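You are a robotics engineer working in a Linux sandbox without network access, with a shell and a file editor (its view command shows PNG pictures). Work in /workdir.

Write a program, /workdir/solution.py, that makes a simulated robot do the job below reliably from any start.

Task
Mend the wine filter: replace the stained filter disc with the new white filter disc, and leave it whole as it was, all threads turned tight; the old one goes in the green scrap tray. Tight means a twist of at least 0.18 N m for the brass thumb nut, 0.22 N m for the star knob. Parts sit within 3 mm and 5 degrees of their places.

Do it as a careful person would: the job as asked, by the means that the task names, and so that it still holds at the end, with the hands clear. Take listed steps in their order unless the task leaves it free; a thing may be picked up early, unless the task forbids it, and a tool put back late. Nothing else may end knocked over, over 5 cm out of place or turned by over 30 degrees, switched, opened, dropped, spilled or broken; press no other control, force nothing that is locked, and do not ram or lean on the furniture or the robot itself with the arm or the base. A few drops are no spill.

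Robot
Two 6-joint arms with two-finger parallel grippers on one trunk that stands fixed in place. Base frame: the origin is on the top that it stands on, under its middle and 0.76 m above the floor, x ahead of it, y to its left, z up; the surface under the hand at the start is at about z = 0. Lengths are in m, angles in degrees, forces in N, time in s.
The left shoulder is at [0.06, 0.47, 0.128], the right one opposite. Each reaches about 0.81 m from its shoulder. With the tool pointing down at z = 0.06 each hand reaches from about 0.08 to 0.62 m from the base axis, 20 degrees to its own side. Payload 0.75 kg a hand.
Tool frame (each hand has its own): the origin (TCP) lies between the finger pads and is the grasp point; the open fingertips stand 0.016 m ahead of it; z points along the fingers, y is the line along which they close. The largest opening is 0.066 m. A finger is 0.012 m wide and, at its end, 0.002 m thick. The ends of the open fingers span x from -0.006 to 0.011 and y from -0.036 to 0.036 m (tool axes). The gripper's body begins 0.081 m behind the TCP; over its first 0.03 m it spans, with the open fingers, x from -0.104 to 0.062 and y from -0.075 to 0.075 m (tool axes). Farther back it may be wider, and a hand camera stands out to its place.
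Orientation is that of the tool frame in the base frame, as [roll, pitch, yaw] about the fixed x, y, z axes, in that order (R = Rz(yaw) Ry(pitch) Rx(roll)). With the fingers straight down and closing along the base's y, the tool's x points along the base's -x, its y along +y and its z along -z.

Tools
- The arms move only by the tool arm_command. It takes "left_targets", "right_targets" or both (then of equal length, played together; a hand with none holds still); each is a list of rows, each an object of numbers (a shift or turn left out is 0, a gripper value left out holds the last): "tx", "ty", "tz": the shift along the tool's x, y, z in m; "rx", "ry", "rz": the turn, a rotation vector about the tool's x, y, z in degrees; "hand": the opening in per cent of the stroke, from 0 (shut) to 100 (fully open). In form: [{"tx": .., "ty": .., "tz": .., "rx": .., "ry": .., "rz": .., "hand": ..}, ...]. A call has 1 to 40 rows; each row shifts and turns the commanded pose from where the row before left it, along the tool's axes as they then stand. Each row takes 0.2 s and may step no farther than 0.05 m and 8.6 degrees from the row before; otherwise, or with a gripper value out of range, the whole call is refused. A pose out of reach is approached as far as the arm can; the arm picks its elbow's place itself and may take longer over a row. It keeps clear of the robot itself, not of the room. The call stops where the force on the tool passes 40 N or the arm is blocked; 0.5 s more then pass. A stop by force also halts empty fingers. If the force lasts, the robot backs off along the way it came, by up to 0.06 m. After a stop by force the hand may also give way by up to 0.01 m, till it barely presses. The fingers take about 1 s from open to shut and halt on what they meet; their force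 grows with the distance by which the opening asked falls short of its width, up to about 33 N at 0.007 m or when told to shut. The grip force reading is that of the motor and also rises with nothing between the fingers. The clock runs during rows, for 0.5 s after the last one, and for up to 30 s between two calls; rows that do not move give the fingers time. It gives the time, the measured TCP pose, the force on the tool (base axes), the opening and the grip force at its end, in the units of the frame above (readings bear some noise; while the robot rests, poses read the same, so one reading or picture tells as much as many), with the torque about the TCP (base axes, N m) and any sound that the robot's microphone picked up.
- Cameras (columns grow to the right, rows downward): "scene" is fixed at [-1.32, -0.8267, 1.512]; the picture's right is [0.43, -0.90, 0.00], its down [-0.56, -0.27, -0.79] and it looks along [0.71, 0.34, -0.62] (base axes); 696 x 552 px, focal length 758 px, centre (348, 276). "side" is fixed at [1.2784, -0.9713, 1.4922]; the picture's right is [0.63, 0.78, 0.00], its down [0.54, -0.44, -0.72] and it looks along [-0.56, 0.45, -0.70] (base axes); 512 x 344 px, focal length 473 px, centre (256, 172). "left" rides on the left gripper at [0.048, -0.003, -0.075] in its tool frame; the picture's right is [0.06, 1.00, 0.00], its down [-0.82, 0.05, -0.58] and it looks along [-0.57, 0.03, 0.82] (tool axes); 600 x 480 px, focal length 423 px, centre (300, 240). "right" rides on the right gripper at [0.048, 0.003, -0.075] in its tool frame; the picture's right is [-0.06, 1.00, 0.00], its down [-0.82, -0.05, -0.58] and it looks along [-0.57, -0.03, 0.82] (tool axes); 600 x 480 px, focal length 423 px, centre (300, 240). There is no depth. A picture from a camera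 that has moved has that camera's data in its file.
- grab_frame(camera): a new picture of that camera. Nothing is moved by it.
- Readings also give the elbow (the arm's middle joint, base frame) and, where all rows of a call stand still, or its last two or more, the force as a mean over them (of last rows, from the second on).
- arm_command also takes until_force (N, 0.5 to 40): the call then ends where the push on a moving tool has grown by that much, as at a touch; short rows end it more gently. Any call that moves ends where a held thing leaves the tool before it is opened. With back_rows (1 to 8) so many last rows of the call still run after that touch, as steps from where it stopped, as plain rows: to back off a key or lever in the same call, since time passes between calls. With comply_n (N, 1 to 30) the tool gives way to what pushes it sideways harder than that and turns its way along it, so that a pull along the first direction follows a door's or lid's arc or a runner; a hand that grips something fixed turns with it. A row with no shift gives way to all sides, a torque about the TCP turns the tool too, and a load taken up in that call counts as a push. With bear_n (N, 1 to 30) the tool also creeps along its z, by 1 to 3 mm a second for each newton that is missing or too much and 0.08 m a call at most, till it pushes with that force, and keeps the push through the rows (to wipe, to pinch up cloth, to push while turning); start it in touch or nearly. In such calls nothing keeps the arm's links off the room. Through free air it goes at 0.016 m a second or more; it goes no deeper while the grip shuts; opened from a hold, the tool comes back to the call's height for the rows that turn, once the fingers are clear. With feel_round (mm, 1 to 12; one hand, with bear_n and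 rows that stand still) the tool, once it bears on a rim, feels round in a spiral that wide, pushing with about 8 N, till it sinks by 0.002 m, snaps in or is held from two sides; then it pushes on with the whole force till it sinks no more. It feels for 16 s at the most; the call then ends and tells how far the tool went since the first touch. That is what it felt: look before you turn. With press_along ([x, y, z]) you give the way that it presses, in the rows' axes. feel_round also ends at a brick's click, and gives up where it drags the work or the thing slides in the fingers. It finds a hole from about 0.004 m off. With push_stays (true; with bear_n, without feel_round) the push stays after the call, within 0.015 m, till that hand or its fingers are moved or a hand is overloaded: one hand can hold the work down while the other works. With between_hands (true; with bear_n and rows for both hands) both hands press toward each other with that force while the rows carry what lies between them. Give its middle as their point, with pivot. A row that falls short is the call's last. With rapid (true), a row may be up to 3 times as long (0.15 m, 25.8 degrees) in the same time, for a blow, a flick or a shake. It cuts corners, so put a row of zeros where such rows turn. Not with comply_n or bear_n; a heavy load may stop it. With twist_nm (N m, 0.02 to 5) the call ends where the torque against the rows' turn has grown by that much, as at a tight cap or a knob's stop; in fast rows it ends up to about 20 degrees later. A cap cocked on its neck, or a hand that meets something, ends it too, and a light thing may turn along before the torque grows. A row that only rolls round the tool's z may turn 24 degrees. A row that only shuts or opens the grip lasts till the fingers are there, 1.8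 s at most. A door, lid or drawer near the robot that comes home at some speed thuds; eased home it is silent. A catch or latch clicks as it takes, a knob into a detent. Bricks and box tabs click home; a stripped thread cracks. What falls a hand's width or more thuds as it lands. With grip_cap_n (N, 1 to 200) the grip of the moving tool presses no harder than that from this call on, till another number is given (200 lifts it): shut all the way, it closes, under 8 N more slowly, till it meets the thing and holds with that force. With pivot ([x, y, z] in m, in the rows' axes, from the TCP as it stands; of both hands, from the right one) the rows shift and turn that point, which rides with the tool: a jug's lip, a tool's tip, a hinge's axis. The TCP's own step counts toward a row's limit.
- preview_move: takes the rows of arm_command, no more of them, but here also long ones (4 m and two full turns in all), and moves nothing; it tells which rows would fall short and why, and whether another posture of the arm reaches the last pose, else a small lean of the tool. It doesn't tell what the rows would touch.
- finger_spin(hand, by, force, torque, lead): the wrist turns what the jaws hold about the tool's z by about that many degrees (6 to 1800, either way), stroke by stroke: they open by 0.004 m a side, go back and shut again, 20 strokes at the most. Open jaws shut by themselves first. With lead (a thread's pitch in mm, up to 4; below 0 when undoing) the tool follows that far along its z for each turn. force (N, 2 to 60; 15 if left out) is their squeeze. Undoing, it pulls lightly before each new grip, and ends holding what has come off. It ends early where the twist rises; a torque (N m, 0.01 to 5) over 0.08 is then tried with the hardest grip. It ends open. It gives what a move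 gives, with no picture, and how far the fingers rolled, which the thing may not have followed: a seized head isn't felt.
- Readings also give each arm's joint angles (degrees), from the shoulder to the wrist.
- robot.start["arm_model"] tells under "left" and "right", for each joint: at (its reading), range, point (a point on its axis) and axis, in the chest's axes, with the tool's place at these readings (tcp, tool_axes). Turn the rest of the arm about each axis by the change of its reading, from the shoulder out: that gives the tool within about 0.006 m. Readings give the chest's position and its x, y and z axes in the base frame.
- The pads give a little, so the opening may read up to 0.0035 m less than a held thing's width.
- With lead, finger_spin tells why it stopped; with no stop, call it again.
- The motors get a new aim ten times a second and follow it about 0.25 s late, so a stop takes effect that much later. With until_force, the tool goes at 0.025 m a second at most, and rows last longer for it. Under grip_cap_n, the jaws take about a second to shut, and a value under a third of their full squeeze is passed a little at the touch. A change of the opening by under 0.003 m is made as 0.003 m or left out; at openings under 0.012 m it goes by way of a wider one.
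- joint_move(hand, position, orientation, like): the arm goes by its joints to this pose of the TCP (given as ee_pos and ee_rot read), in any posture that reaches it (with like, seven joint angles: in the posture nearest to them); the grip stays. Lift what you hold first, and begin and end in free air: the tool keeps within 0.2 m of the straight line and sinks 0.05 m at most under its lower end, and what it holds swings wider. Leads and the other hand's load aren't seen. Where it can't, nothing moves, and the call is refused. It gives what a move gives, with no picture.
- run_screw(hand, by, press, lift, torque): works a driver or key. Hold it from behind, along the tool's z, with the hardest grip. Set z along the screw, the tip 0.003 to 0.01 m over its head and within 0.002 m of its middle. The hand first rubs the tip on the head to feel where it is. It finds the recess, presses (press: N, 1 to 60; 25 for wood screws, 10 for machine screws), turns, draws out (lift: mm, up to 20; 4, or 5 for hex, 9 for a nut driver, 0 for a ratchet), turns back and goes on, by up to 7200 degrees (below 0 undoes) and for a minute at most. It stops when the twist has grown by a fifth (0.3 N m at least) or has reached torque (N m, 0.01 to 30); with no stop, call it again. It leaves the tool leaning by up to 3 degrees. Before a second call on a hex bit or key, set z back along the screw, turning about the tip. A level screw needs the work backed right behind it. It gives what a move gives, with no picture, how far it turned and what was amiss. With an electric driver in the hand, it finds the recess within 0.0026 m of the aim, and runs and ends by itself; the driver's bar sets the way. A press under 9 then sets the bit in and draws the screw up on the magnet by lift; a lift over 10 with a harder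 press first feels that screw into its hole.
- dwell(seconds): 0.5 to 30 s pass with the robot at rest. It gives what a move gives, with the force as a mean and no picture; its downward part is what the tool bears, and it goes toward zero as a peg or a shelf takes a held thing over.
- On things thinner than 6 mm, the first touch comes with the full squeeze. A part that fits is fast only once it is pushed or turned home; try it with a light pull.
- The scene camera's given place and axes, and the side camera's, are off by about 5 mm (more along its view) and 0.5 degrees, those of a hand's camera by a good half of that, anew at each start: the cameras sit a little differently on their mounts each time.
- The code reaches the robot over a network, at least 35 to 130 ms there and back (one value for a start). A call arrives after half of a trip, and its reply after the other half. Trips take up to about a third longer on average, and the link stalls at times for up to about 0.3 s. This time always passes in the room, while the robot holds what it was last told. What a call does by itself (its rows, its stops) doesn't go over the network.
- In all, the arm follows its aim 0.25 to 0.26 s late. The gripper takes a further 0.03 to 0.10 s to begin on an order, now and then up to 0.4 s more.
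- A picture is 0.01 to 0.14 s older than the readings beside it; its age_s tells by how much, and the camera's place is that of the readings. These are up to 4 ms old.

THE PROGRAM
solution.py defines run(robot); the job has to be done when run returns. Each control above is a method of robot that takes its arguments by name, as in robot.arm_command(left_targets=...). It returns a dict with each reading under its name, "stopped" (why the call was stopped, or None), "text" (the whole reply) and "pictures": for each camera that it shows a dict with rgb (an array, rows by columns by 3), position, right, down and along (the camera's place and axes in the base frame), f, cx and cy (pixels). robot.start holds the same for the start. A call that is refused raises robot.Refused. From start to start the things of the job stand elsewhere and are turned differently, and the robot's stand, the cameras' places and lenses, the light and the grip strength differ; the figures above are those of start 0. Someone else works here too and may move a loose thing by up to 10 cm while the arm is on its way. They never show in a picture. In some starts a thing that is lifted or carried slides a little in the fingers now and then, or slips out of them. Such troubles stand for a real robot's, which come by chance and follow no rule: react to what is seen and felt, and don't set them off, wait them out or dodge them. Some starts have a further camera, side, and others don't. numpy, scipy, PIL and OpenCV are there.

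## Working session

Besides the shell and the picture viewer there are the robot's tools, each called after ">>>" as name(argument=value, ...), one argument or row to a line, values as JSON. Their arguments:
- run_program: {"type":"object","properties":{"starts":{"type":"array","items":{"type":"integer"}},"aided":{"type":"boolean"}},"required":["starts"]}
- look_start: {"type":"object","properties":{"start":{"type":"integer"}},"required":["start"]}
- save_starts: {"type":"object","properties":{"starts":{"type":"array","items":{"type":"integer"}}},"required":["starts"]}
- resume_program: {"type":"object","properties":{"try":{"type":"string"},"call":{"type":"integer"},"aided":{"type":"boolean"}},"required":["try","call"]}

Start 0 reads:
t: 0.0
left_ee_pos: [0.29, 0.2033, 0.3025]
left_ee_rot: [179.2, -0.7, 179.8]
left_force: [-1.1, 0.8, 0.6]
left_ft_torque: [0.01, -0.01, 0.02]
left_grip_width: 0.066
left_finger_force: 0.1
left_joint angles: [49.2, 1.2, 0.0, 74.2, 0.0, 105.7, 49.0]
left_elbow: [0.103, 0.42, 0.427]
right_ee_pos: [0.3002, -0.4697, 0.324]
right_ee_rot: [-179.9, -1.0, -179.7]
right_force: [-1.0, 0.6, -0.1]
right_ft_torque: [0.0, -0.01, 0.04]
right_grip_width: 0.066
right_finger_force: 0.0
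right_joint angles: [0.2, -19.0, 0.0, 91.0, -0.1, 109.0, -0.2]
right_elbow: [0.019, -0.4698, 0.431]
chest position: [0.0001, -0.0001, 0.128]
chest axes: [[1.0, 0.0, 0.0], [0.0, 1.0, 0.0], [0.0, 0.0, 1.0]]
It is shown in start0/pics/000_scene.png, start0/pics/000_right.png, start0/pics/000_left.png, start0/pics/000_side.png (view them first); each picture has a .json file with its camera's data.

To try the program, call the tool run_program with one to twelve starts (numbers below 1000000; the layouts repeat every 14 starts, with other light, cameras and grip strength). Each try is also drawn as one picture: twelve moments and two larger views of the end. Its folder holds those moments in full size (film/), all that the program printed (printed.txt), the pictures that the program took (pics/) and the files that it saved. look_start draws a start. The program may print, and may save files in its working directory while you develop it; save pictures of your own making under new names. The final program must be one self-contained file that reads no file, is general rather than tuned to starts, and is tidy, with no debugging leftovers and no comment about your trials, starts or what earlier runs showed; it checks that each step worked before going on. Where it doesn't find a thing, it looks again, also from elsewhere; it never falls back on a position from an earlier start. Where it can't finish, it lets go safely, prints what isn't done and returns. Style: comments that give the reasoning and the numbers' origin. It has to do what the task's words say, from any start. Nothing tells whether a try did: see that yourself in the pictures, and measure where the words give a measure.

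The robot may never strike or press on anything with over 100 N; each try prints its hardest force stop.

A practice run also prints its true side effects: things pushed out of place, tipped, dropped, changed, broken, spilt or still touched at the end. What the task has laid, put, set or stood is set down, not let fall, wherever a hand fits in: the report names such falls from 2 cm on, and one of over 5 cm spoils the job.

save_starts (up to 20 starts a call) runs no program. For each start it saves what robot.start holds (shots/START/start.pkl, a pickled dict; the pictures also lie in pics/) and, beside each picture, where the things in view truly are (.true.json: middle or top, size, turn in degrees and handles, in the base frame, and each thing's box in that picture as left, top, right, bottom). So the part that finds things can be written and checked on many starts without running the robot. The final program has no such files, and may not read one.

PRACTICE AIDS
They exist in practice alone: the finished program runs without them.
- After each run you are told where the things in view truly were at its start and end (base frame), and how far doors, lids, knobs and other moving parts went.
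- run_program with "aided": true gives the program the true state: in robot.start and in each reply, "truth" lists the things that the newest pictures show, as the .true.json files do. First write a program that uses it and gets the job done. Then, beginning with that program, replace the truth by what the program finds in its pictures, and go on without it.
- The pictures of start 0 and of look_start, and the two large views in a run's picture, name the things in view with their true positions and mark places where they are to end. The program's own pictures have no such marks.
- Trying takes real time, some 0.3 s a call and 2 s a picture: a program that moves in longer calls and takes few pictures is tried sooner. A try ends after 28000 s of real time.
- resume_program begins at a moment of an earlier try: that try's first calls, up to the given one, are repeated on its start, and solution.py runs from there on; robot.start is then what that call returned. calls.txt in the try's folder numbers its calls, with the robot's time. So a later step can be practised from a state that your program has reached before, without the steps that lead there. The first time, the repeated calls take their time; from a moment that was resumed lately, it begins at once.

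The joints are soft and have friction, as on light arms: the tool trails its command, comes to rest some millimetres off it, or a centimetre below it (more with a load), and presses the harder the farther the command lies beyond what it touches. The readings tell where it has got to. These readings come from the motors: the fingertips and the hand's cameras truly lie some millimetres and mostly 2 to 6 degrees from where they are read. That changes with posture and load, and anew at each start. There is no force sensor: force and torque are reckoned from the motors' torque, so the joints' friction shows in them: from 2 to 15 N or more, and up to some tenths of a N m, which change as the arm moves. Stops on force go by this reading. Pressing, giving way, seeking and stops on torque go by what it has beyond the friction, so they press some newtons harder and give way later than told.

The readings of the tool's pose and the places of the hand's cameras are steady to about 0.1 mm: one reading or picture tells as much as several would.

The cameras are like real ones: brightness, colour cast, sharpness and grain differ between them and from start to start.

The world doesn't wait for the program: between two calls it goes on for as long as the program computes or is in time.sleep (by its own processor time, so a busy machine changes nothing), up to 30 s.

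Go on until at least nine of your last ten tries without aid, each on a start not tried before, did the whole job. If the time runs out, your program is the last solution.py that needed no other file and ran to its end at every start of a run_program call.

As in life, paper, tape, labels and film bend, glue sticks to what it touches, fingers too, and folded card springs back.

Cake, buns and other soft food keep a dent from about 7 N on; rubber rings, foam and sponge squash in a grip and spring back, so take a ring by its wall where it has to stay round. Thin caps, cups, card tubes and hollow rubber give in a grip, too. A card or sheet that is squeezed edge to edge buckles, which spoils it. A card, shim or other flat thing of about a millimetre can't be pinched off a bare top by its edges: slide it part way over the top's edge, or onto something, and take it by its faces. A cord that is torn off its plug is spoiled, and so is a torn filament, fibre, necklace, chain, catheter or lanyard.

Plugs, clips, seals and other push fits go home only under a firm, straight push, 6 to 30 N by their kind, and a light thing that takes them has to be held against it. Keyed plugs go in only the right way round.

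```bash
cd /workdir; ls -laR . | head -50; cat start0/pics/*.json; nproc; free -g; python3 -V
```

```text
.:
total 16
drwxr-xr-x  4 agent agent 4096 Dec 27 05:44 .
drwxr-xr-x 22 root  root  4096 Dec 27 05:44 ..
drwxr-xr-x  2 agent agent 4096 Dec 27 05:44 pics
drwxr-xr-x  3 agent agent 4096 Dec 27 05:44 start0

./pics:
total 8
drwxr-xr-x 2 agent agent 4096 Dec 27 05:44 .
drwxr-xr-x 4 agent agent 4096 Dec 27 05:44 ..

./start0:
total 12
drwxr-xr-x 3 agent agent 4096 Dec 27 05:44 .
drwxr-xr-x 4 agent agent 4096 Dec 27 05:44 ..
drwxr-xr-x 2 agent agent 4096 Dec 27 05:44 pics

./start0/pics:
total 1568
drwxr-xr-x 2 agent agent   4096 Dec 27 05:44 .
drwxr-xr-x 3 agent agent   4096 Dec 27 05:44 ..
-rw-r--r-- 1 agent agent    198 Jan  1  1970 000_left.json
-rw-r--r-- 1 agent agent 289972 Jan  1  1970 000_left.png
-rw-r--r-- 1 agent agent    199 Jan  1  1970 000_right.json
-rw-r--r-- 1 agent agent 420372 Jan  1  1970 000_right.png
-rw-r--r-- 1 agent agent    197 Jan  1  1970 000_scene.json
-rw-r--r-- 1 agent agent 571173 Jan  1  1970 000_scene.png
-rw-r--r-- 1 agent agent    198 Jan  1  1970 000_side.json
-rw-r--r-- 1 agent agent 294787 Jan  1  1970 000_side.png
{"position": [0.2417, 0.1985, 0.3781], "right": [-0.0562, 0.9983, 0.0152], "down": [0.8239, 0.0377, 0.5655], "along": [0.5639, 0.0444, -0.8246], "f": 422.9, "cx": 300.0, "cy": 240.0, "age_s": 0.101}{"position": [0.2548, -0.4661, 0.4003], "right": [0.0537, 0.9985, -0.0029], "down": [0.827, -0.0428, 0.5607], "along": [0.5597, -0.0324, -0.8281], "f": 422.9, "cx": 300.0, "cy": 240.0, "age_s": 0.12}{"position": [-1.32, -0.8267, 1.512], "right": [0.4304, -0.9027, 0.0], "down": [-0.5566, -0.2654, -0.7873], "along": [0.7106, 0.3388, -0.6166], "f": 758.3, "cx": 348.0, "cy": 276.0, "age_s": 0.113}{"position": [1.2784, -0.9713, 1.4922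], "right": [0.6314, 0.7755, 0.0], "down": [0.5397, -0.4394, -0.7181], "along": [-0.5569, 0.4534, -0.6959], "f": 472.6, "cx": 256.0, "cy": 172.0, "age_s": 0.095}2
               total        used        free      shared  buff/cache   available
Mem:               3           0           3           0           0           3
Swap:              0           0           0
Python 3.13.15
```

View /workdir/start0/pics/000_scene.png

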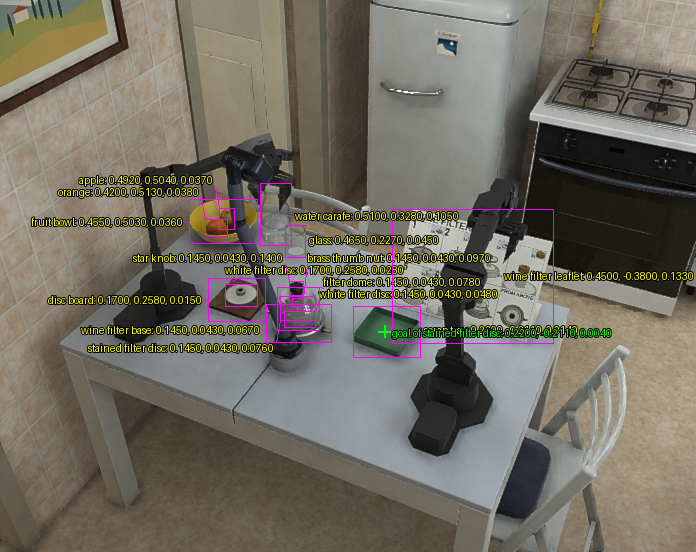

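View /workdir/start0/pics/000_right.png

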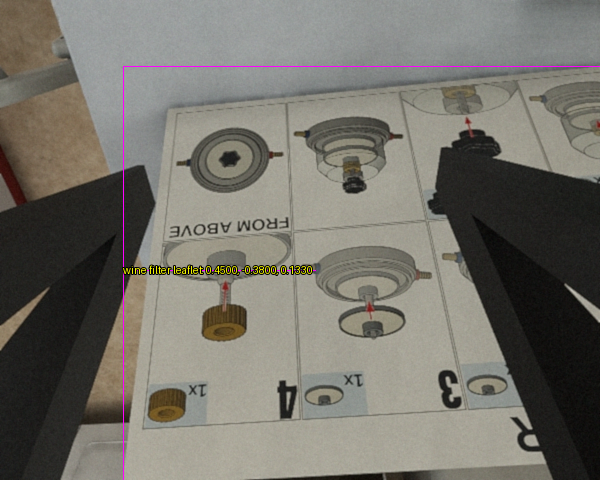

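View /workdir/start0/pics/000_left.png

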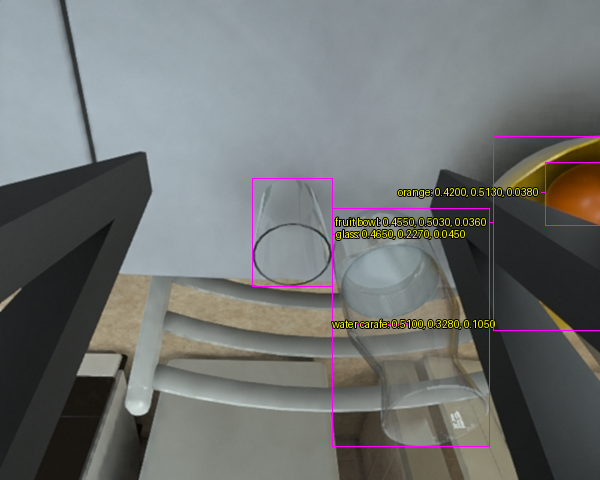

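View /workdir/start0/pics/000_side.png

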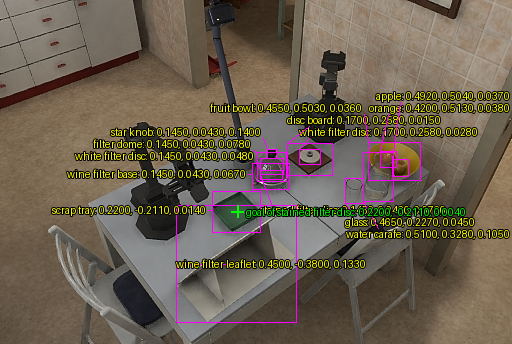

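>>> save_starts(
  starts=[0,1,2,3,4,5,6,7,8,9,10,11,12,13],
)

```text
shots/0: start.pkl, pics/000_scene.true.json, pics/000_right.true.json, pics/000_left.true.json, pics/000_side.true.json
shots/1: start.pkl, pics/000_scene.true.json, pics/000_right.true.json, pics/000_left.true.json
shots/2: start.pkl, pics/000_scene.true.json, pics/000_right.true.json, pics/000_left.true.json, pics/000_side.true.json
shots/3: start.pkl, pics/000_scene.true.json, pics/000_right.true.json, pics/000_left.true.json
shots/4: start.pkl, pics/000_scene.true.json, pics/000_right.true.json, pics/000_left.true.json, pics/000_side.true.json
shots/5: start.pkl, pics/000_scene.true.json, pics/000_right.true.json, pics/000_left.true.json, pics/000_side.true.json
shots/6: start.pkl, pics/000_scene.true.json, pics/000_right.true.json, pics/000_left.true.json
shots/7: start.pkl, pics/000_scene.true.json, pics/000_right.true.json, pics/000_left.true.json
shots/8: start.pkl, pics/000_scene.true.json, pics/000_right.true.json, pics/000_left.true.json, pics/000_side.true.json
shots/9: start.pkl, pics/000_scene.true.json, pics/000_right.true.json, pics/000_left.true.json
shots/10: start.pkl, pics/000_scene.true.json, pics/000_right.true.json, pics/000_left.true.json
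shots/11: start.pkl, pics/000_scene.true.json, pics/000_right.true.json, pics/000_left.true.json
shots/12: start.pkl, pics/000_scene.true.json, pics/000_right.true.json, pics/000_left.true.json
shots/13: start.pkl, pics/000_scene.true.json, pics/000_right.true.json, pics/000_left.true.json
```

```bash
cd /workdir; ls shots/0 shots/0/pics; cat shots/0/pics/000_scene.true.json; echo; python3 -c "
import pickle,pprint
s=pickle.load(open('shots/0/start.pkl','rb'))
for k,v in s.items():
    if k=='pictures':
        for c,p in v.items(): print(c,{a:(b if a!='rgb' else b.shape) for a,b in p.items()})
    else: print(k,repr(v))
"; pip list 2>/dev/null
```

```text
shots/0:
pics
start.pkl

shots/0/pics:
000_left.json
000_left.png
000_left.true.json
000_right.json
000_right.png
000_right.true.json
000_scene.json
000_scene.png
000_scene.true.json
000_side.json
000_side.png
000_side.true.json
{"time_s": 0.0, "things": [{"name": "white filter disc", "centre": [0.145, 0.043, 0.048], "size": [0.1, 0.1, 0.028], "yaw": -90.0, "tilt": 0, "foot_top_z": [0.034, 0.062], "box": [284, 311, 315, 327]}, {"name": "white filter disc", "centre": [0.17, 0.258, 0.028], "size": [0.1, 0.1, 0.028], "yaw": -90.0, "tilt": 0, "foot_top_z": [0.014, 0.042], "box": [225, 284, 257, 306]}, {"name": "filter dome", "centre": [0.145, 0.043, 0.078], "size": [0.126, 0.126, 0.096], "yaw": -90.0, "tilt": 0, "foot_top_z": [0.03, 0.126], "box": [277, 287, 319, 330]}, {"name": "brass thumb nut", "centre": [0.145, 0.043, 0.097], "size": [0.03, 0.03, 0.015], "yaw": -90.0, "tilt": 0, "foot_top_z": [0.09, 0.105], "box": [292, 298, 303, 306]}, {"name": "star knob", "centre": [0.145, 0.043, 0.14], "size": [0.041, 0.041, 0.027], "yaw": -90.0, "tilt": 0, "foot_top_z": [0.126, 0.153], "box": [289, 281, 303, 295]}, {"name": "stained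 filter disc", "centre": [0.145, 0.043, 0.076], "size": [0.1, 0.1, 0.028], "yaw": -90.0, "tilt": 0, "foot_top_z": [0.062, 0.09], "box": [280, 296, 315, 320]}, {"name": "green scrap tray", "top": [0.22, -0.211, 0.004], "size": [0.14, 0.14], "yaw": -92.0}, {"name": "wine filter leaflet", "centre": [0.45, -0.38, 0.133], "size": [0.42, 0.193, 0.265], "yaw": -88.0, "tilt": 0, "foot_top_z": [0.0, 0.265], "box": [392, 209, 553, 343]}, {"name": "glass", "centre": [0.465, 0.227, 0.045], "size": [0.068, 0.065, 0.09], "yaw": -171.0, "tilt": 0, "foot_top_z": [0.0, 0.09], "box": [285, 225, 305, 257]}, {"name": "disc board", "centre": [0.17, 0.258, 0.015], "size": [0.15, 0.15, 0.03], "yaw": -90.0, "tilt": 0, "foot_top_z": [0.0, 0.03], "box": [208, 278, 265, 321]}, {"name": "water carafe", "centre": [0.51, 0.328, 0.105], "size": [0.104, 0.101, 0.211], "yaw": 180.0, "tilt": 0, "foot_top_z": [0.0, 0.211], "box": [260, 183, 291, 245]}, {"name": "wine filter base", "centre": [0.145, 0.043, 0.067], "size": [0.215, 0.16, 0.134], "yaw": -90.0, "tilt": 0, "foot_top_z": [0.0, 0.134], "box": [266, 304, 331, 342]}, {"name": "scrap tray", "centre": [0.22, -0.211, 0.014], "size": [0.15, 0.15, 0.028], "yaw": -92.0, "tilt": 0, "foot_top_z": [0.0, 0.028], "box": [353, 306, 420, 357]}, {"name": "orange", "centre": [0.42, 0.513, 0.038], "size": [0.074, 0.074, 0.07], "yaw": -177.0, "tilt": 17, "foot_top_z": [-0.009, 0.085], "box": [205, 219, 227, 236]}, {"name": "fruit bowl", "centre": [0.455, 0.503, 0.036], "size": [0.23, 0.219, 0.072], "yaw": -180.0, "tilt": 0, "foot_top_z": [0.0, 0.072], "box": [189, 199, 257, 243]}, {"name": "apple", "centre": [0.492, 0.504, 0.037], "size": [0.072, 0.07, 0.066], "yaw": -179.0, "tilt": 3, "foot_top_z": [0.002, 0.073], "box": [219, 208, 234, 229]}]}
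stopped None
text 't: 0.0\nleft_ee_pos: [0.29, 0.2033, 0.3025]\nleft_ee_rot: [179.2, -0.7, 179.8]\nleft_force: [-1.1, 0.8, 0.6]\nleft_ft_torque: [0.01, -0.01, 0.02]\nleft_grip_width: 0.066\nleft_finger_force: 0.1\nleft_joint angles: [49.2, 1.2, 0.0, 74.2, 0.0, 105.7, 49.0]\nleft_elbow: [0.103, 0.42, 0.427]\nright_ee_pos: [0.3002, -0.4697, 0.324]\nright_ee_rot: [-179.9, -1.0, -179.7]\nright_force: [-1.0, 0.6, -0.1]\nright_ft_torque: [0.0, -0.01, 0.04]\nright_grip_width: 0.066\nright_finger_force: 0.0\nright_joint angles: [0.2, -19.0, 0.0, 91.0, -0.1, 109.0, -0.2]\nright_elbow: [0.019, -0.4698, 0.431]\nchest position: [0.0001, -0.0001, 0.128]\nchest axes: [[1.0, 0.0, 0.0], [0.0, 1.0, 0.0], [0.0, 0.0, 1.0]]'
t 0.0
left_ee_pos [0.29, 0.2033, 0.3025]
left_ee_rot [179.2, -0.7, 179.8]
left_force [-1.1, 0.8, 0.6]
left_ft_torque [0.01, -0.01, 0.02]
left_grip_width 0.066
left_finger_force 0.1
left_joint angles [49.2, 1.2, 0.0, 74.2, 0.0, 105.7, 49.0]
left_elbow [0.103, 0.42, 0.427]
right_ee_pos [0.3002, -0.4697, 0.324]
right_ee_rot [-179.9, -1.0, -179.7]
right_force [-1.0, 0.6, -0.1]
right_ft_torque [0.0, -0.01, 0.04]
right_grip_width 0.066
right_finger_force 0.0
right_joint angles [0.2, -19.0, 0.0, 91.0, -0.1, 109.0, -0.2]
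right_elbow [0.019, -0.4698, 0.431]
chest position [0.0001, -0.0001, 0.128]
chest axes [[1.0, 0.0, 0.0], [0.0, 1.0, 0.0], [0.0, 0.0, 1.0]]
scene {'position': array([-1.32  , -0.8267,  1.512 ]), 'right': array([ 0.4304, -0.9027,  0.    ]), 'down': array([-0.5566, -0.2654, -0.7873]), 'along': array([ 0.7106,  0.3388, -0.6166]), 'f': 758.3, 'cx': 348.0, 'cy': 276.0, 'age_s': 0.113, 'rgb': (552, 696, 3)}
right {'position': array([ 0.2548, -0.4661,  0.4003]), 'right': array([ 0.0537,  0.9985, -0.0029]), 'down': array([ 0.827 , -0.0428,  0.5607]), 'along': array([ 0.5597, -0.0324, -0.8281]), 'f': 422.9, 'cx': 300.0, 'cy': 240.0, 'age_s': 0.12, 'rgb': (480, 600, 3)}
left {'position': array([0.2417, 0.1985, 0.3781]), 'right': array([-0.0562,  0.9983,  0.0152]), 'down': array([0.8239, 0.0377, 0.5655]), 'along': array([ 0.5639,  0.0444, -0.8246]), 'f': 422.9, 'cx': 300.0, 'cy': 240.0, 'age_s': 0.101, 'rgb': (480, 600, 3)}
side {'position': array([ 1.2784, -0.9713,  1.4922]), 'right': array([0.6314, 0.7755, 0.    ]), 'down': array([ 0.5397, -0.4394, -0.7181]), 'along': array([-0.5569,  0.4534, -0.6959]), 'f': 472.6, 'cx': 256.0, 'cy': 172.0, 'age_s': 0.095, 'rgb': (344, 512, 3)}
arm_model {'left': {'at': [49.24, 1.16, 0.0, 74.25, 0.03, 105.69, 48.97], 'range': [[-175.0, 175.0], [-104.0, 70.0], [0.0, 0.0], [2.0, 178.0], [-175.0, 175.0], [-105.0, 126.0], [-175.0, 175.0]], 'point': [[0.06, 0.47, -0.048], [0.06, 0.47, 0.0], [0.06, 0.47, 0.0], [0.1028, 0.4203, 0.2988], [0.2292, 0.2737, 0.3492], [0.2924, 0.2004, 0.3743], [0.2911, 0.2019, 0.2696]], 'axis': [[0.0, 0.0, -1.0], [0.7574, 0.653, 0.0], [0.0, 0.0, 0.0], [0.7574, 0.653, 0.0], [-0.6319, 0.733, -0.2519], [0.7575, 0.6529, -0.0004], [0.0128, -0.0142, 0.9998]], 'slides': [False, False, False, False, False, False, False], 'tcp': [0.2899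, 0.2032, 0.1746], 'tool_axes': [[-0.9999, 0.0039, 0.0121], [0.004, 0.9999, 0.0141], [-0.012, 0.0142, -0.9998]]}, 'right': {'at': [0.19, -19.02, 0.0, 91.03, -0.12, 109.02, -0.23], 'range': [[-175.0, 175.0], [-104.0, 70.0], [0.0, 0.0], [2.0, 178.0], [-175.0, 175.0], [-105.0, 126.0], [-175.0, 175.0]], 'point': [[0.06, -0.47, -0.048], [0.06, -0.47, 0.0], [0.06, -0.47, 0.0], [0.0185, -0.4701, 0.3031], [0.2087, -0.4695, 0.3648], [0.3039, -0.4692, 0.3957], [0.302, -0.4694, 0.291]], 'axis': [[0.0, 0.0, 1.0], [-0.0032, 1.0, 0.0], [0.0, 0.0, 0.0], [-0.0032, 1.0, 0.0], [0.9511, 0.0031, 0.3088], [-0.0026, 1.0, -0.002], [-0.0181, -0.002, -0.9998]], 'slides': [False, False, False, False, False, False, False], 'tcp': [0.3003, -0.4696, 0.196], 'tool_axes': [[-0.9998, -0.0058, 0.0173], [-0.0058, 1.0, -0.0019], [-0.0173, -0.002, -0.9998]]}}
```

```bash
cd /workdir; python3 -c "
import json,pickle
for i in range(14):
    s=pickle.load(open(f'shots/{i}/start.pkl','rb'))
    print('---',i,s['left_ee_pos'],s['left_ee_rot'],s['right_ee_pos'],s['right_ee_rot'],s['chest position'], s['arm_model']['left']['point'][1],s['arm_model']['right']['point'][1])
    for c,p in s['pictures'].items(): print('   ',c,p['position'],p['along'],p['f'],p['rgb'].shape)
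    t=json.load(open(f'shots/{i}/pics/000_scene.true.json'))
    for x in t['things']: print('      ',x['name'],x.get('centre',x.get('top')),x['size'],x['yaw'],x.get('foot_top_z'))
"; python3 -c "import cv2,scipy,numpy;print(cv2.__version__,scipy.__version__,numpy.__version__)"; python3 -c "import matplotlib"; python3 -c "import mujoco"; python3 -c "import sklearn"; which gcc
```

```text
--- 0 [0.29, 0.2033, 0.3025] [179.2, -0.7, 179.8] [0.3002, -0.4697, 0.324] [-179.9, -1.0, -179.7] [0.0001, -0.0001, 0.128] [0.06, 0.47, 0.0] [0.06, -0.47, 0.0]
    scene [-1.32   -0.8267  1.512 ] [ 0.7106  0.3388 -0.6166] 758.3 (552, 696, 3)
    right [ 0.2548 -0.4661  0.4003] [ 0.5597 -0.0324 -0.8281] 422.9 (480, 600, 3)
    left [0.2417 0.1985 0.3781] [ 0.5639  0.0444 -0.8246] 422.9 (480, 600, 3)
    side [ 1.2784 -0.9713  1.4922] [-0.5569  0.4534 -0.6959] 472.6 (344, 512, 3)
       white filter disc [0.145, 0.043, 0.048] [0.1, 0.1, 0.028] -90.0 [0.034, 0.062]
       white filter disc [0.17, 0.258, 0.028] [0.1, 0.1, 0.028] -90.0 [0.014, 0.042]
       filter dome [0.145, 0.043, 0.078] [0.126, 0.126, 0.096] -90.0 [0.03, 0.126]
       brass thumb nut [0.145, 0.043, 0.097] [0.03, 0.03, 0.015] -90.0 [0.09, 0.105]
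       star knob [0.145, 0.043, 0.14] [0.041, 0.041, 0.027] -90.0 [0.126, 0.153]
       stained filter disc [0.145, 0.043, 0.076] [0.1, 0.1, 0.028] -90.0 [0.062, 0.09]
       green scrap tray [0.22, -0.211, 0.004] [0.14, 0.14] -92.0 None
       wine filter leaflet [0.45, -0.38, 0.133] [0.42, 0.193, 0.265] -88.0 [0.0, 0.265]
       glass [0.465, 0.227, 0.045] [0.068, 0.065, 0.09] -171.0 [0.0, 0.09]
       disc board [0.17, 0.258, 0.015] [0.15, 0.15, 0.03] -90.0 [0.0, 0.03]
       water carafe [0.51, 0.328, 0.105] [0.104, 0.101, 0.211] 180.0 [0.0, 0.211]
       wine filter base [0.145, 0.043, 0.067] [0.215, 0.16, 0.134] -90.0 [0.0, 0.134]
       scrap tray [0.22, -0.211, 0.014] [0.15, 0.15, 0.028] -92.0 [0.0, 0.028]
       orange [0.42, 0.513, 0.038] [0.074, 0.074, 0.07] -177.0 [-0.009, 0.085]
       fruit bowl [0.455, 0.503, 0.036] [0.23, 0.219, 0.072] -180.0 [0.0, 0.072]
       apple [0.492, 0.504, 0.037] [0.072, 0.07, 0.066] -179.0 [0.002, 0.073]
--- 1 [0.2756, 0.0888, 0.3015] [178.9, -0.7, 179.7] [0.2673, -0.1091, 0.3016] [-178.9, -0.7, -179.7] [0.0001, -0.0, 0.128] [0.06, 0.47, 0.0] [0.06, -0.47, 0.0]
    scene [-0.0914  0.0038  0.6487] [ 0.5027  0.0274 -0.864 ] 287.4 (552, 696, 3)
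    right [ 0.2196 -0.1059  0.3771] [ 0.5654 -0.0461 -0.8234] 422.9 (480, 600, 3)
    left [0.2291 0.0867 0.3768] [ 0.5653  0.0476 -0.8235] 422.9 (480, 600, 3)
       white filter disc [0.245, -0.007, 0.048] [0.1, 0.1, 0.028] -90.0 [0.034, 0.062]
       white filter disc [0.27, 0.208, 0.028] [0.1, 0.1, 0.028] -90.0 [0.014, 0.042]
       filter dome [0.245, -0.007, 0.078] [0.126, 0.126, 0.096] -90.0 [0.03, 0.126]
       brass thumb nut [0.245, -0.007, 0.097] [0.03, 0.03, 0.015] -90.0 [0.09, 0.105]
       star knob [0.245, -0.007, 0.14] [0.041, 0.041, 0.027] -90.0 [0.126, 0.153]
       stained filter disc [0.245, -0.007, 0.076] [0.1, 0.1, 0.028] -90.0 [0.062, 0.09]
       green scrap tray [0.314, -0.229, 0.004] [0.14, 0.14] -102.0 None
       wine filter base [0.245, -0.007, 0.067] [0.215, 0.16, 0.134] -90.0 [0.0, 0.134]
       disc board [0.27, 0.208, 0.015] [0.15, 0.15, 0.03] -90.0 [0.0, 0.03]
       scrap tray [0.314, -0.229, 0.014] [0.15, 0.15, 0.028] -102.0 [0.0, 0.028]
       glass [0.603, 0.15, 0.045] [0.068, 0.065, 0.09] -170.0 [0.0, 0.09]
       water carafe [0.61, 0.278, 0.105] [0.104, 0.101, 0.211] 180.0 [0.0, 0.211]
--- 2 [0.2778, 0.0796, 0.3007] [178.8, -0.7, 179.6] [0.2637, -0.1174, 0.3019] [-179.0, -0.6, -179.6] [0.0001, -0.0001, 0.128] [0.06, 0.47, 0.0] [0.06, -0.47, 0.0]
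    scene [-0.0904  0.0025  0.6498] [ 0.5158  0.0176 -0.8565] 343.5 (552, 696, 3)
    right [ 0.2177 -0.1142  0.3778] [ 0.5646 -0.0467 -0.8241] 422.9 (480, 600, 3)
    left [0.2297 0.0771 0.3759] [ 0.5641  0.0466 -0.8244] 422.9 (480, 600, 3)
    side [ 1.7034 -0.7392  1.5386] [-0.7119  0.2991 -0.6354] 472.6 (344, 512, 3)
       white filter disc [0.245, -0.007, 0.048] [0.1, 0.1, 0.028] -90.0 [0.034, 0.062]
       white filter disc [0.27, 0.208, 0.028] [0.1, 0.1, 0.028] -90.0 [0.014, 0.042]
       filter dome [0.245, -0.007, 0.078] [0.126, 0.126, 0.096] -90.0 [0.03, 0.126]
       brass thumb nut [0.245, -0.007, 0.097] [0.03, 0.03, 0.015] -90.0 [0.09, 0.105]
       star knob [0.245, -0.007, 0.14] [0.041, 0.041, 0.027] -90.0 [0.126, 0.153]
       stained filter disc [0.245, -0.007, 0.076] [0.1, 0.1, 0.028] -90.0 [0.062, 0.09]
       green scrap tray [0.302, -0.224, 0.004] [0.14, 0.14] -81.0 None
       wine filter base [0.245, -0.007, 0.067] [0.215, 0.16, 0.134] -90.0 [0.0, 0.134]
       scrap tray [0.302, -0.224, 0.014] [0.15, 0.15, 0.028] -81.0 [0.0, 0.028]
       disc board [0.27, 0.208, 0.015] [0.15, 0.15, 0.03] -90.0 [0.0, 0.03]
       glass [0.598, 0.129, 0.045] [0.068, 0.065, 0.09] 169.0 [0.0, 0.09]
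       water carafe [0.61, 0.278, 0.105] [0.104, 0.101, 0.211] 180.0 [0.0, 0.211]
--- 3 [0.2813, 0.0683, 0.3008] [178.9, -0.6, 179.7] [0.2997, -0.187, 0.3025] [-179.2, -0.7, -179.8] [-0.0001, -0.0, 0.1278] [0.06, 0.47, 0.0] [0.06, -0.47, 0.0]
    scene [-0.094  -0.0132  0.6474] [ 0.4766 -0.0951 -0.874 ] 325.6 (552, 696, 3)
    right [ 0.2521 -0.1835  0.3784] [ 0.5641 -0.0434 -0.8246] 422.9 (480, 600, 3)
    left [0.2358 0.0644 0.3761] [ 0.5662  0.0478 -0.8229] 422.9 (480, 600, 3)
       white filter disc [0.245, -0.007, 0.048] [0.1, 0.1, 0.028] -90.0 [0.034, 0.062]
       white filter disc [0.27, 0.208, 0.028] [0.1, 0.1, 0.028] -90.0 [0.014, 0.042]
       filter dome [0.245, -0.007, 0.078] [0.126, 0.126, 0.096] -90.0 [0.03, 0.126]
       brass thumb nut [0.245, -0.007, 0.097] [0.03, 0.03, 0.015] -90.0 [0.09, 0.105]
       star knob [0.245, -0.007, 0.14] [0.041, 0.041, 0.027] -90.0 [0.126, 0.153]
       stained filter disc [0.245, -0.007, 0.076] [0.1, 0.1, 0.028] -90.0 [0.062, 0.09]
       green scrap tray [0.27, -0.274, 0.004] [0.14, 0.14] -91.0 None
       wine filter base [0.245, -0.007, 0.067] [0.215, 0.16, 0.134] -90.0 [0.0, 0.134]
       scrap tray [0.27, -0.274, 0.014] [0.15, 0.15, 0.028] -91.0 [0.0, 0.028]
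       disc board [0.27, 0.208, 0.015] [0.15, 0.15, 0.03] -90.0 [0.0, 0.03]
       wine filter leaflet [0.553, -0.396, 0.133] [0.42, 0.193, 0.265] -90.0 [0.0, 0.265]
       glass [0.584, 0.134, 0.045] [0.068, 0.065, 0.09] -176.0 [0.0, 0.09]
       water carafe [0.61, 0.278, 0.105] [0.104, 0.101, 0.211] 180.0 [0.0, 0.211]
--- 4 [0.2605, 0.1266, 0.3019] [179.0, -0.6, 179.7] [0.2623, -0.1204, 0.3015] [-179.0, -0.7, -179.7] [0.0002, 0.0001, 0.128] [0.06, 0.47, 0.0] [0.06, -0.47, 0.0]
    scene [-1.1362 -0.926   1.5135] [ 0.6814  0.3711 -0.6309] 758.3 (552, 696, 3)
    right [ 0.2163 -0.1165  0.3773] [ 0.5643 -0.0454 -0.8243] 422.9 (480, 600, 3)
    left [0.2124 0.1225 0.3773] [ 0.5662  0.0466 -0.823 ] 422.9 (480, 600, 3)
    side [ 1.4595 -0.9586  1.5134] [-0.6125  0.4271 -0.6652] 472.6 (344, 512, 3)
       white filter disc [0.245, -0.007, 0.048] [0.1, 0.1, 0.028] -90.0 [0.034, 0.062]
       white filter disc [0.27, 0.208, 0.028] [0.1, 0.1, 0.028] -90.0 [0.014, 0.042]
       filter dome [0.245, -0.007, 0.078] [0.126, 0.126, 0.096] -90.0 [0.03, 0.126]
       brass thumb nut [0.245, -0.007, 0.097] [0.03, 0.03, 0.015] -90.0 [0.09, 0.105]
       star knob [0.245, -0.007, 0.14] [0.041, 0.041, 0.027] -90.0 [0.126, 0.153]
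       stained filter disc [0.245, -0.007, 0.076] [0.1, 0.1, 0.028] -90.0 [0.062, 0.09]
       green scrap tray [0.313, -0.248, 0.004] [0.14, 0.14] -80.0 None
       wine filter base [0.245, -0.007, 0.067] [0.215, 0.16, 0.134] -90.0 [0.0, 0.134]
       disc board [0.27, 0.208, 0.015] [0.15, 0.15, 0.03] -90.0 [0.0, 0.03]
       scrap tray [0.313, -0.248, 0.014] [0.15, 0.15, 0.028] -80.0 [0.0, 0.028]
       glass [0.597, 0.13, 0.045] [0.068, 0.065, 0.09] 156.0 [0.0, 0.09]
       water carafe [0.61, 0.278, 0.105] [0.104, 0.101, 0.211] 180.0 [0.0, 0.211]
--- 5 [0.2763, 0.0868, 0.3014] [179.0, -0.6, 179.7] [0.2706, -0.0992, 0.3019] [-179.0, -0.6, -179.6] [-0.0, 0.0002, 0.128] [0.06, 0.47, 0.0] [0.06, -0.47, 0.0]
    scene [-0.8621 -1.0946  1.5755] [ 0.5867  0.441  -0.6792] 758.3 (552, 696, 3)
    right [ 0.223  -0.0953  0.3777] [ 0.5644 -0.0431 -0.8244] 422.9 (480, 600, 3)
    left [0.231  0.082  0.3766] [ 0.5646  0.0472 -0.824 ] 422.9 (480, 600, 3)
    side [ 1.7084 -0.7688  1.5756] [-0.7051  0.2973 -0.6438] 472.6 (344, 512, 3)
       white filter disc [0.245, -0.007, 0.048] [0.1, 0.1, 0.028] -90.0 [0.034, 0.062]
       white filter disc [0.27, 0.208, 0.028] [0.1, 0.1, 0.028] -90.0 [0.014, 0.042]
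       filter dome [0.245, -0.007, 0.078] [0.126, 0.126, 0.096] -90.0 [0.03, 0.126]
       brass thumb nut [0.245, -0.007, 0.097] [0.03, 0.03, 0.015] -90.0 [0.09, 0.105]
       star knob [0.245, -0.007, 0.14] [0.041, 0.041, 0.027] -90.0 [0.126, 0.153]
       stained filter disc [0.245, -0.007, 0.076] [0.1, 0.1, 0.028] -90.0 [0.062, 0.09]
       green scrap tray [0.296, -0.219, 0.004] [0.14, 0.14] -93.0 None
       wine filter base [0.245, -0.007, 0.067] [0.215, 0.16, 0.134] -90.0 [0.0, 0.134]
       disc board [0.27, 0.208, 0.015] [0.15, 0.15, 0.03] -90.0 [0.0, 0.03]
       scrap tray [0.296, -0.219, 0.014] [0.15, 0.15, 0.028] -93.0 [0.0, 0.028]
       glass [0.591, 0.125, 0.045] [0.068, 0.065, 0.09] -175.0 [0.0, 0.09]
       water carafe [0.61, 0.278, 0.105] [0.104, 0.101, 0.211] 180.0 [0.0, 0.211]
--- 6 [0.2903, 0.2035, 0.3025] [179.2, -0.7, 179.9] [0.2814, -0.0615, 0.3009] [-178.8, -0.6, -179.6] [-0.0, -0.0, 0.128] [0.06, 0.47, 0.0] [0.06, -0.47, 0.0]
    scene [-0.103   0.0045  0.6388] [ 0.3613  0.0276 -0.932 ] 316.8 (552, 696, 3)
    right [ 0.2347 -0.0566  0.3766] [ 0.5654 -0.0478 -0.8234] 422.9 (480, 600, 3)
    left [0.2439 0.1982 0.378 ] [ 0.5638  0.0439 -0.8248] 422.9 (480, 600, 3)
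       white filter disc [0.145, 0.043, 0.048] [0.1, 0.1, 0.028] -90.0 [0.034, 0.062]
       white filter disc [0.17, 0.258, 0.028] [0.1, 0.1, 0.028] -90.0 [0.014, 0.042]
       filter dome [0.145, 0.043, 0.078] [0.126, 0.126, 0.096] -90.0 [0.03, 0.126]
       brass thumb nut [0.145, 0.043, 0.097] [0.03, 0.03, 0.015] -90.0 [0.09, 0.105]
       star knob [0.145, 0.043, 0.14] [0.041, 0.041, 0.027] -90.0 [0.126, 0.153]
       stained filter disc [0.145, 0.043, 0.076] [0.1, 0.1, 0.028] -90.0 [0.062, 0.09]
       green scrap tray [0.223, -0.19, 0.004] [0.14, 0.14] -76.0 None
       disc board [0.17, 0.258, 0.015] [0.15, 0.15, 0.03] -90.0 [0.0, 0.03]
       scrap tray [0.223, -0.19, 0.014] [0.15, 0.15, 0.028] -76.0 [0.0, 0.028]
       glass [0.492, 0.22, 0.045] [0.068, 0.065, 0.09] -159.0 [0.0, 0.09]
       water carafe [0.51, 0.328, 0.105] [0.104, 0.101, 0.211] 180.0 [0.0, 0.211]
       wine filter base [0.145, 0.043, 0.067] [0.215, 0.16, 0.134] -90.0 [0.0, 0.134]
       wine filter leaflet [0.454, -0.379, 0.133] [0.42, 0.193, 0.265] -88.0 [0.0, 0.265]
       orange [0.42, 0.513, 0.038] [0.074, 0.074, 0.07] -178.0 [-0.009, 0.085]
       fruit bowl [0.455, 0.503, 0.036] [0.23, 0.219, 0.072] 180.0 [0.0, 0.072]
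       apple [0.492, 0.504, 0.037] [0.072, 0.07, 0.066] -179.0 [0.002, 0.073]
--- 7 [0.2684, 0.1079, 0.3013] [179.0, -0.6, 179.7] [0.2636, -0.1171, 0.3016] [-179.0, -0.5, -179.7] [0.0001, 0.0, 0.1281] [0.06, 0.47, 0.0] [0.06, -0.47, 0.0]
    scene [-0.0901 -0.0036  0.6501] [ 0.5195 -0.027  -0.8541] 325.2 (552, 696, 3)
    right [ 0.2161 -0.1133  0.3776] [ 0.5665 -0.044  -0.8229] 422.9 (480, 600, 3)
    left [0.2229 0.1041 0.3765] [ 0.5653  0.0475 -0.8235] 422.9 (480, 600, 3)
       white filter disc [0.245, -0.007, 0.048] [0.1, 0.1, 0.028] -90.0 [0.034, 0.062]
       white filter disc [0.27, 0.208, 0.028] [0.1, 0.1, 0.028] -90.0 [0.014, 0.042]
       filter dome [0.245, -0.007, 0.078] [0.126, 0.126, 0.096] -90.0 [0.03, 0.126]
       brass thumb nut [0.245, -0.007, 0.097] [0.03, 0.03, 0.015] -90.0 [0.09, 0.105]
       star knob [0.245, -0.007, 0.14] [0.041, 0.041, 0.027] -90.0 [0.126, 0.153]
       stained filter disc [0.245, -0.007, 0.076] [0.1, 0.1, 0.028] -90.0 [0.062, 0.09]
       green scrap tray [0.302, -0.233, 0.004] [0.14, 0.14] -84.0 None
       wine filter base [0.245, -0.007, 0.067] [0.215, 0.16, 0.134] -90.0 [0.0, 0.134]
       disc board [0.27, 0.208, 0.015] [0.15, 0.15, 0.03] -90.0 [0.0, 0.03]
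       scrap tray [0.302, -0.233, 0.014] [0.15, 0.15, 0.028] -84.0 [0.0, 0.028]
       glass [0.584, 0.127, 0.045] [0.068, 0.065, 0.09] -154.0 [0.0, 0.09]
       water carafe [0.61, 0.278, 0.105] [0.104, 0.101, 0.211] 180.0 [0.0, 0.211]
--- 8 [0.2703, 0.103, 0.3012] [178.9, -0.7, 179.8] [0.2555, -0.1336, 0.302] [-179.0, -0.6, -179.7] [0.0, 0.0001, 0.1281] [0.06, 0.47, 0.0] [0.06, -0.47, 0.0]
    scene [-0.959  -1.0391  1.5034] [ 0.618   0.4391 -0.6521] 758.3 (552, 696, 3)
    right [ 0.2096 -0.129   0.3778] [ 0.5656 -0.0455 -0.8234] 422.9 (480, 600, 3)
    left [0.2219 0.0976 0.3763] [ 0.5635  0.0482 -0.8248] 422.9 (480, 600, 3)
    side [ 0.8181 -1.2541  1.503 ] [-0.2872  0.5837 -0.7595] 472.6 (344, 512, 3)
       white filter disc [0.245, -0.007, 0.048] [0.1, 0.1, 0.028] -90.0 [0.034, 0.062]
       white filter disc [0.27, 0.208, 0.028] [0.1, 0.1, 0.028] -90.0 [0.014, 0.042]
       filter dome [0.245, -0.007, 0.078] [0.126, 0.126, 0.096] -90.0 [0.03, 0.126]
       brass thumb nut [0.245, -0.007, 0.097] [0.03, 0.03, 0.015] -90.0 [0.09, 0.105]
       star knob [0.245, -0.007, 0.14] [0.041, 0.041, 0.027] -90.0 [0.126, 0.153]
       stained filter disc [0.245, -0.007, 0.076] [0.1, 0.1, 0.028] -90.0 [0.062, 0.09]
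       green scrap tray [0.304, -0.252, 0.004] [0.14, 0.14] -75.0 None
       wine filter base [0.245, -0.007, 0.067] [0.215, 0.16, 0.134] -90.0 [0.0, 0.134]
       disc board [0.27, 0.208, 0.015] [0.15, 0.15, 0.03] -90.0 [0.0, 0.03]
       scrap tray [0.304, -0.252, 0.014] [0.15, 0.15, 0.028] -75.0 [0.0, 0.028]
       glass [0.601, 0.156, 0.045] [0.068, 0.065, 0.09] -169.0 [0.0, 0.09]
       water carafe [0.61, 0.278, 0.105] [0.104, 0.101, 0.211] 180.0 [0.0, 0.211]
--- 9 [0.2843, 0.2117, 0.3026] [179.2, -0.7, 179.8] [0.3003, -0.4699, 0.3244] [-179.9, -0.9, -179.7] [0.0, -0.0001, 0.1278] [0.06, 0.47, 0.0] [0.06, -0.47, 0.0]
    scene [-0.0949  0.0042  0.6455] [ 0.459   0.0298 -0.8879] 345.2 (552, 696, 3)
    right [ 0.2531 -0.4669  0.4005] [ 0.5602 -0.032  -0.8277] 422.9 (480, 600, 3)
    left [0.2393 0.2077 0.3781] [ 0.5638  0.0451 -0.8247] 422.9 (480, 600, 3)
       white filter disc [0.145, 0.043, 0.048] [0.1, 0.1, 0.028] -90.0 [0.034, 0.062]
       white filter disc [0.17, 0.258, 0.028] [0.1, 0.1, 0.028] -90.0 [0.014, 0.042]
       filter dome [0.145, 0.043, 0.078] [0.126, 0.126, 0.096] -90.0 [0.03, 0.126]
       brass thumb nut [0.145, 0.043, 0.097] [0.03, 0.03, 0.015] -90.0 [0.09, 0.105]
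       star knob [0.145, 0.043, 0.14] [0.041, 0.041, 0.027] -90.0 [0.126, 0.153]
       stained filter disc [0.145, 0.043, 0.076] [0.1, 0.1, 0.028] -90.0 [0.062, 0.09]
       green scrap tray [0.213, -0.173, 0.004] [0.14, 0.14] -95.0 None
       wine filter leaflet [0.451, -0.391, 0.133] [0.42, 0.193, 0.265] -91.0 [0.0, 0.265]
       disc board [0.17, 0.258, 0.015] [0.15, 0.15, 0.03] -90.0 [0.0, 0.03]
       water carafe [0.51, 0.328, 0.105] [0.104, 0.101, 0.211] 180.0 [0.0, 0.211]
       glass [0.494, 0.215, 0.045] [0.068, 0.065, 0.09] 159.0 [0.0, 0.09]
       wine filter base [0.145, 0.043, 0.067] [0.215, 0.16, 0.134] -90.0 [0.0, 0.134]
       orange [0.42, 0.513, 0.038] [0.074, 0.074, 0.07] -177.0 [-0.009, 0.085]
       fruit bowl [0.455, 0.503, 0.036] [0.23, 0.219, 0.072] -180.0 [0.0, 0.072]
       scrap tray [0.213, -0.173, 0.014] [0.15, 0.15, 0.028] -95.0 [0.0, 0.028]
       apple [0.492, 0.504, 0.037] [0.072, 0.07, 0.066] -179.0 [0.002, 0.073]
--- 10 [0.2588, 0.13, 0.3023] [179.0, -0.6, 179.8] [0.2747, -0.0857, 0.3012] [-179.0, -0.7, -179.6] [0.0001, 0.0002, 0.1282] [0.06, 0.47, 0.0] [0.06, -0.47, 0.0]
    scene [-0.091   0.0038  0.6491] [ 0.5073  0.0272 -0.8613] 273.4 (552, 696, 3)
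    right [ 0.2272 -0.0814  0.377 ] [ 0.5649 -0.0456 -0.8239] 422.9 (480, 600, 3)
    left [0.2131 0.1252 0.3778] [ 0.5652  0.0457 -0.8236] 422.9 (480, 600, 3)
       white filter disc [0.245, 0.043, 0.048] [0.1, 0.1, 0.028] -90.0 [0.034, 0.062]
       white filter disc [0.27, 0.258, 0.028] [0.1, 0.1, 0.028] -90.0 [0.014, 0.042]
       filter dome [0.245, 0.043, 0.078] [0.126, 0.126, 0.096] -90.0 [0.03, 0.126]
       star knob [0.245, 0.043, 0.14] [0.041, 0.041, 0.027] -90.0 [0.126, 0.153]
       stained filter disc [0.245, 0.043, 0.076] [0.1, 0.1, 0.028] -90.0 [0.062, 0.09]
       green scrap tray [0.29, -0.198, 0.004] [0.14, 0.14] -85.0 None
       wine filter base [0.245, 0.043, 0.067] [0.215, 0.16, 0.134] -90.0 [0.0, 0.134]
       scrap tray [0.29, -0.198, 0.014] [0.15, 0.15, 0.028] -85.0 [0.0, 0.028]
       disc board [0.27, 0.258, 0.015] [0.15, 0.15, 0.03] -90.0 [0.0, 0.03]
       glass [0.572, 0.172, 0.045] [0.068, 0.065, 0.09] -166.0 [0.0, 0.09]
--- 11 [0.2606, 0.1279, 0.302] [179.0, -0.6, 179.7] [0.3053, -0.178, 0.3023] [-179.2, -0.6, -179.9] [0.0001, 0.0001, 0.1281] [0.06, 0.47, 0.0] [0.06, -0.47, 0.0]
    scene [-0.0863  0.0103  0.655 ] [ 0.5719  0.0789 -0.8166] 286.8 (552, 696, 3)
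    right [ 0.2588 -0.1735  0.3785] [ 0.566  -0.0454 -0.8231] 422.9 (480, 600, 3)
    left [0.2126 0.1227 0.3772] [ 0.5661  0.045  -0.8232] 422.9 (480, 600, 3)
       white filter disc [0.245, -0.007, 0.048] [0.1, 0.1, 0.028] -90.0 [0.034, 0.062]
       white filter disc [0.27, 0.208, 0.028] [0.1, 0.1, 0.028] -90.0 [0.014, 0.042]
       filter dome [0.245, -0.007, 0.078] [0.126, 0.126, 0.096] -90.0 [0.03, 0.126]
       brass thumb nut [0.245, -0.007, 0.097] [0.03, 0.03, 0.015] -90.0 [0.09, 0.105]
       star knob [0.245, -0.007, 0.14] [0.041, 0.041, 0.027] -90.0 [0.126, 0.153]
       stained filter disc [0.245, -0.007, 0.076] [0.1, 0.1, 0.028] -90.0 [0.062, 0.09]
       green scrap tray [0.3, -0.233, 0.004] [0.14, 0.14] -103.0 None
       scrap tray [0.3, -0.233, 0.014] [0.15, 0.15, 0.028] -103.0 [0.0, 0.028]
       disc board [0.27, 0.208, 0.015] [0.15, 0.15, 0.03] -90.0 [0.0, 0.03]
       wine filter base [0.245, -0.007, 0.067] [0.215, 0.16, 0.134] -90.0 [0.0, 0.134]
       wine filter leaflet [0.535, -0.398, 0.133] [0.42, 0.193, 0.265] -90.0 [0.0, 0.265]
       glass [0.586, 0.148, 0.045] [0.068, 0.065, 0.09] -140.0 [0.0, 0.09]
       water carafe [0.61, 0.278, 0.105] [0.104, 0.101, 0.211] 180.0 [0.0, 0.211]
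--- 12 [0.273, 0.0943, 0.3019] [179.0, -0.6, 179.7] [0.2576, -0.1304, 0.3022] [-179.2, -0.7, -179.6] [0.0002, -0.0001, 0.128] [0.06, 0.47, 0.0] [0.06, -0.47, 0.0]
    scene [-0.0951 -0.0046  0.6453] [ 0.4565 -0.0331 -0.8891] 269.5 (552, 696, 3)
    right [ 0.21   -0.1274  0.3782] [ 0.5646 -0.0434 -0.8242] 422.9 (480, 600, 3)
    left [0.228  0.0916 0.3768] [ 0.5659  0.046  -0.8232] 422.9 (480, 600, 3)
       white filter disc [0.195, -0.007, 0.048] [0.1, 0.1, 0.028] -90.0 [0.034, 0.062]
       white filter disc [0.22, 0.208, 0.028] [0.1, 0.1, 0.028] -90.0 [0.014, 0.042]
       filter dome [0.195, -0.007, 0.078] [0.126, 0.126, 0.096] -90.0 [0.03, 0.126]
       star knob [0.195, -0.007, 0.14] [0.041, 0.041, 0.027] -90.0 [0.126, 0.153]
       stained filter disc [0.195, -0.007, 0.076] [0.1, 0.1, 0.028] -90.0 [0.062, 0.09]
       green scrap tray [0.25, -0.226, 0.004] [0.14, 0.14] -83.0 None
       wine filter base [0.195, -0.007, 0.067] [0.215, 0.16, 0.134] -90.0 [0.0, 0.134]
       scrap tray [0.25, -0.226, 0.014] [0.15, 0.15, 0.028] -83.0 [0.0, 0.028]
       disc board [0.22, 0.208, 0.015] [0.15, 0.15, 0.03] -90.0 [0.0, 0.03]
       glass [0.564, 0.172, 0.045] [0.068, 0.065, 0.09] -177.0 [0.0, 0.09]
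       water carafe [0.56, 0.278, 0.105] [0.104, 0.101, 0.211] 180.0 [0.0, 0.211]
       wine filter leaflet [0.503, -0.405, 0.133] [0.42, 0.193, 0.265] -89.0 [0.0, 0.265]
--- 13 [0.2604, 0.1256, 0.3018] [178.9, -0.6, 179.7] [0.2607, -0.1231, 0.3021] [-179.1, -0.7, -179.6] [0.0, 0.0, 0.1279] [0.06, 0.47, 0.0] [0.06, -0.47, 0.0]
    scene [-0.103  -0.0046  0.6389] [ 0.3611 -0.0299 -0.932 ] 329.7 (552, 696, 3)
    right [ 0.2146 -0.1204  0.3779] [ 0.5648 -0.0448 -0.824 ] 422.9 (480, 600, 3)
    left [0.2136 0.1237 0.377 ] [ 0.565   0.0455 -0.8238] 422.9 (480, 600, 3)
       white filter disc [0.245, -0.007, 0.048] [0.1, 0.1, 0.028] -90.0 [0.034, 0.062]
       white filter disc [0.27, 0.208, 0.028] [0.1, 0.1, 0.028] -90.0 [0.014, 0.042]
       filter dome [0.245, -0.007, 0.078] [0.126, 0.126, 0.096] -90.0 [0.03, 0.126]
       brass thumb nut [0.245, -0.007, 0.097] [0.03, 0.03, 0.015] -90.0 [0.09, 0.105]
       star knob [0.245, -0.007, 0.14] [0.041, 0.041, 0.027] -90.0 [0.126, 0.153]
       stained filter disc [0.245, -0.007, 0.076] [0.1, 0.1, 0.028] -90.0 [0.062, 0.09]
       green scrap tray [0.31, -0.251, 0.004] [0.14, 0.14] -85.0 None
       wine filter base [0.245, -0.007, 0.067] [0.215, 0.16, 0.134] -90.0 [0.0, 0.134]
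       disc board [0.27, 0.208, 0.015] [0.15, 0.15, 0.03] -90.0 [0.0, 0.03]
       scrap tray [0.31, -0.251, 0.014] [0.15, 0.15, 0.028] -85.0 [0.0, 0.028]
       glass [0.576, 0.135, 0.045] [0.068, 0.065, 0.09] 173.0 [0.0, 0.09]
       water carafe [0.61, 0.278, 0.105] [0.104, 0.101, 0.211] 180.0 [0.0, 0.211]
4.12.0 1.16.1 2.3.5Traceback (most recent call last):
  File "<string>", line 1, in <module>
    import matplotlib
ModuleNotFoundError: No module named 'matplotlib'
Traceback (most recent call last):
  File "<string>", line 1, in <module>
    import sklearn
ModuleNotFoundError: No module named 'sklearn'
which: no gcc in (/usr/local/sbin:/usr/local/bin:/usr/sbin:/usr/bin:/sbin:/bin)
```

```bash
cd /workdir; mkdir -p v; python3 -c "
from PIL import Image
import pickle
ims=[Image.fromarray(pickle.load(open(f'shots/{i}/start.pkl','rb'))['pictures']['scene']['rgb']) for i in range(14)]
W=Image.new('RGB',(696*3,552*2))
for k in range(6): W.paste(ims[k],(696*(k%3),552*(k//3)))
W.save('v/a.png')
W=Image.new('RGB',(696*3,552*3))
for k in range(8): W.paste(ims[6+k],(696*(k%3),552*(k//3)))
W.save('v/b.png')
"
```

```text
(no output)
```

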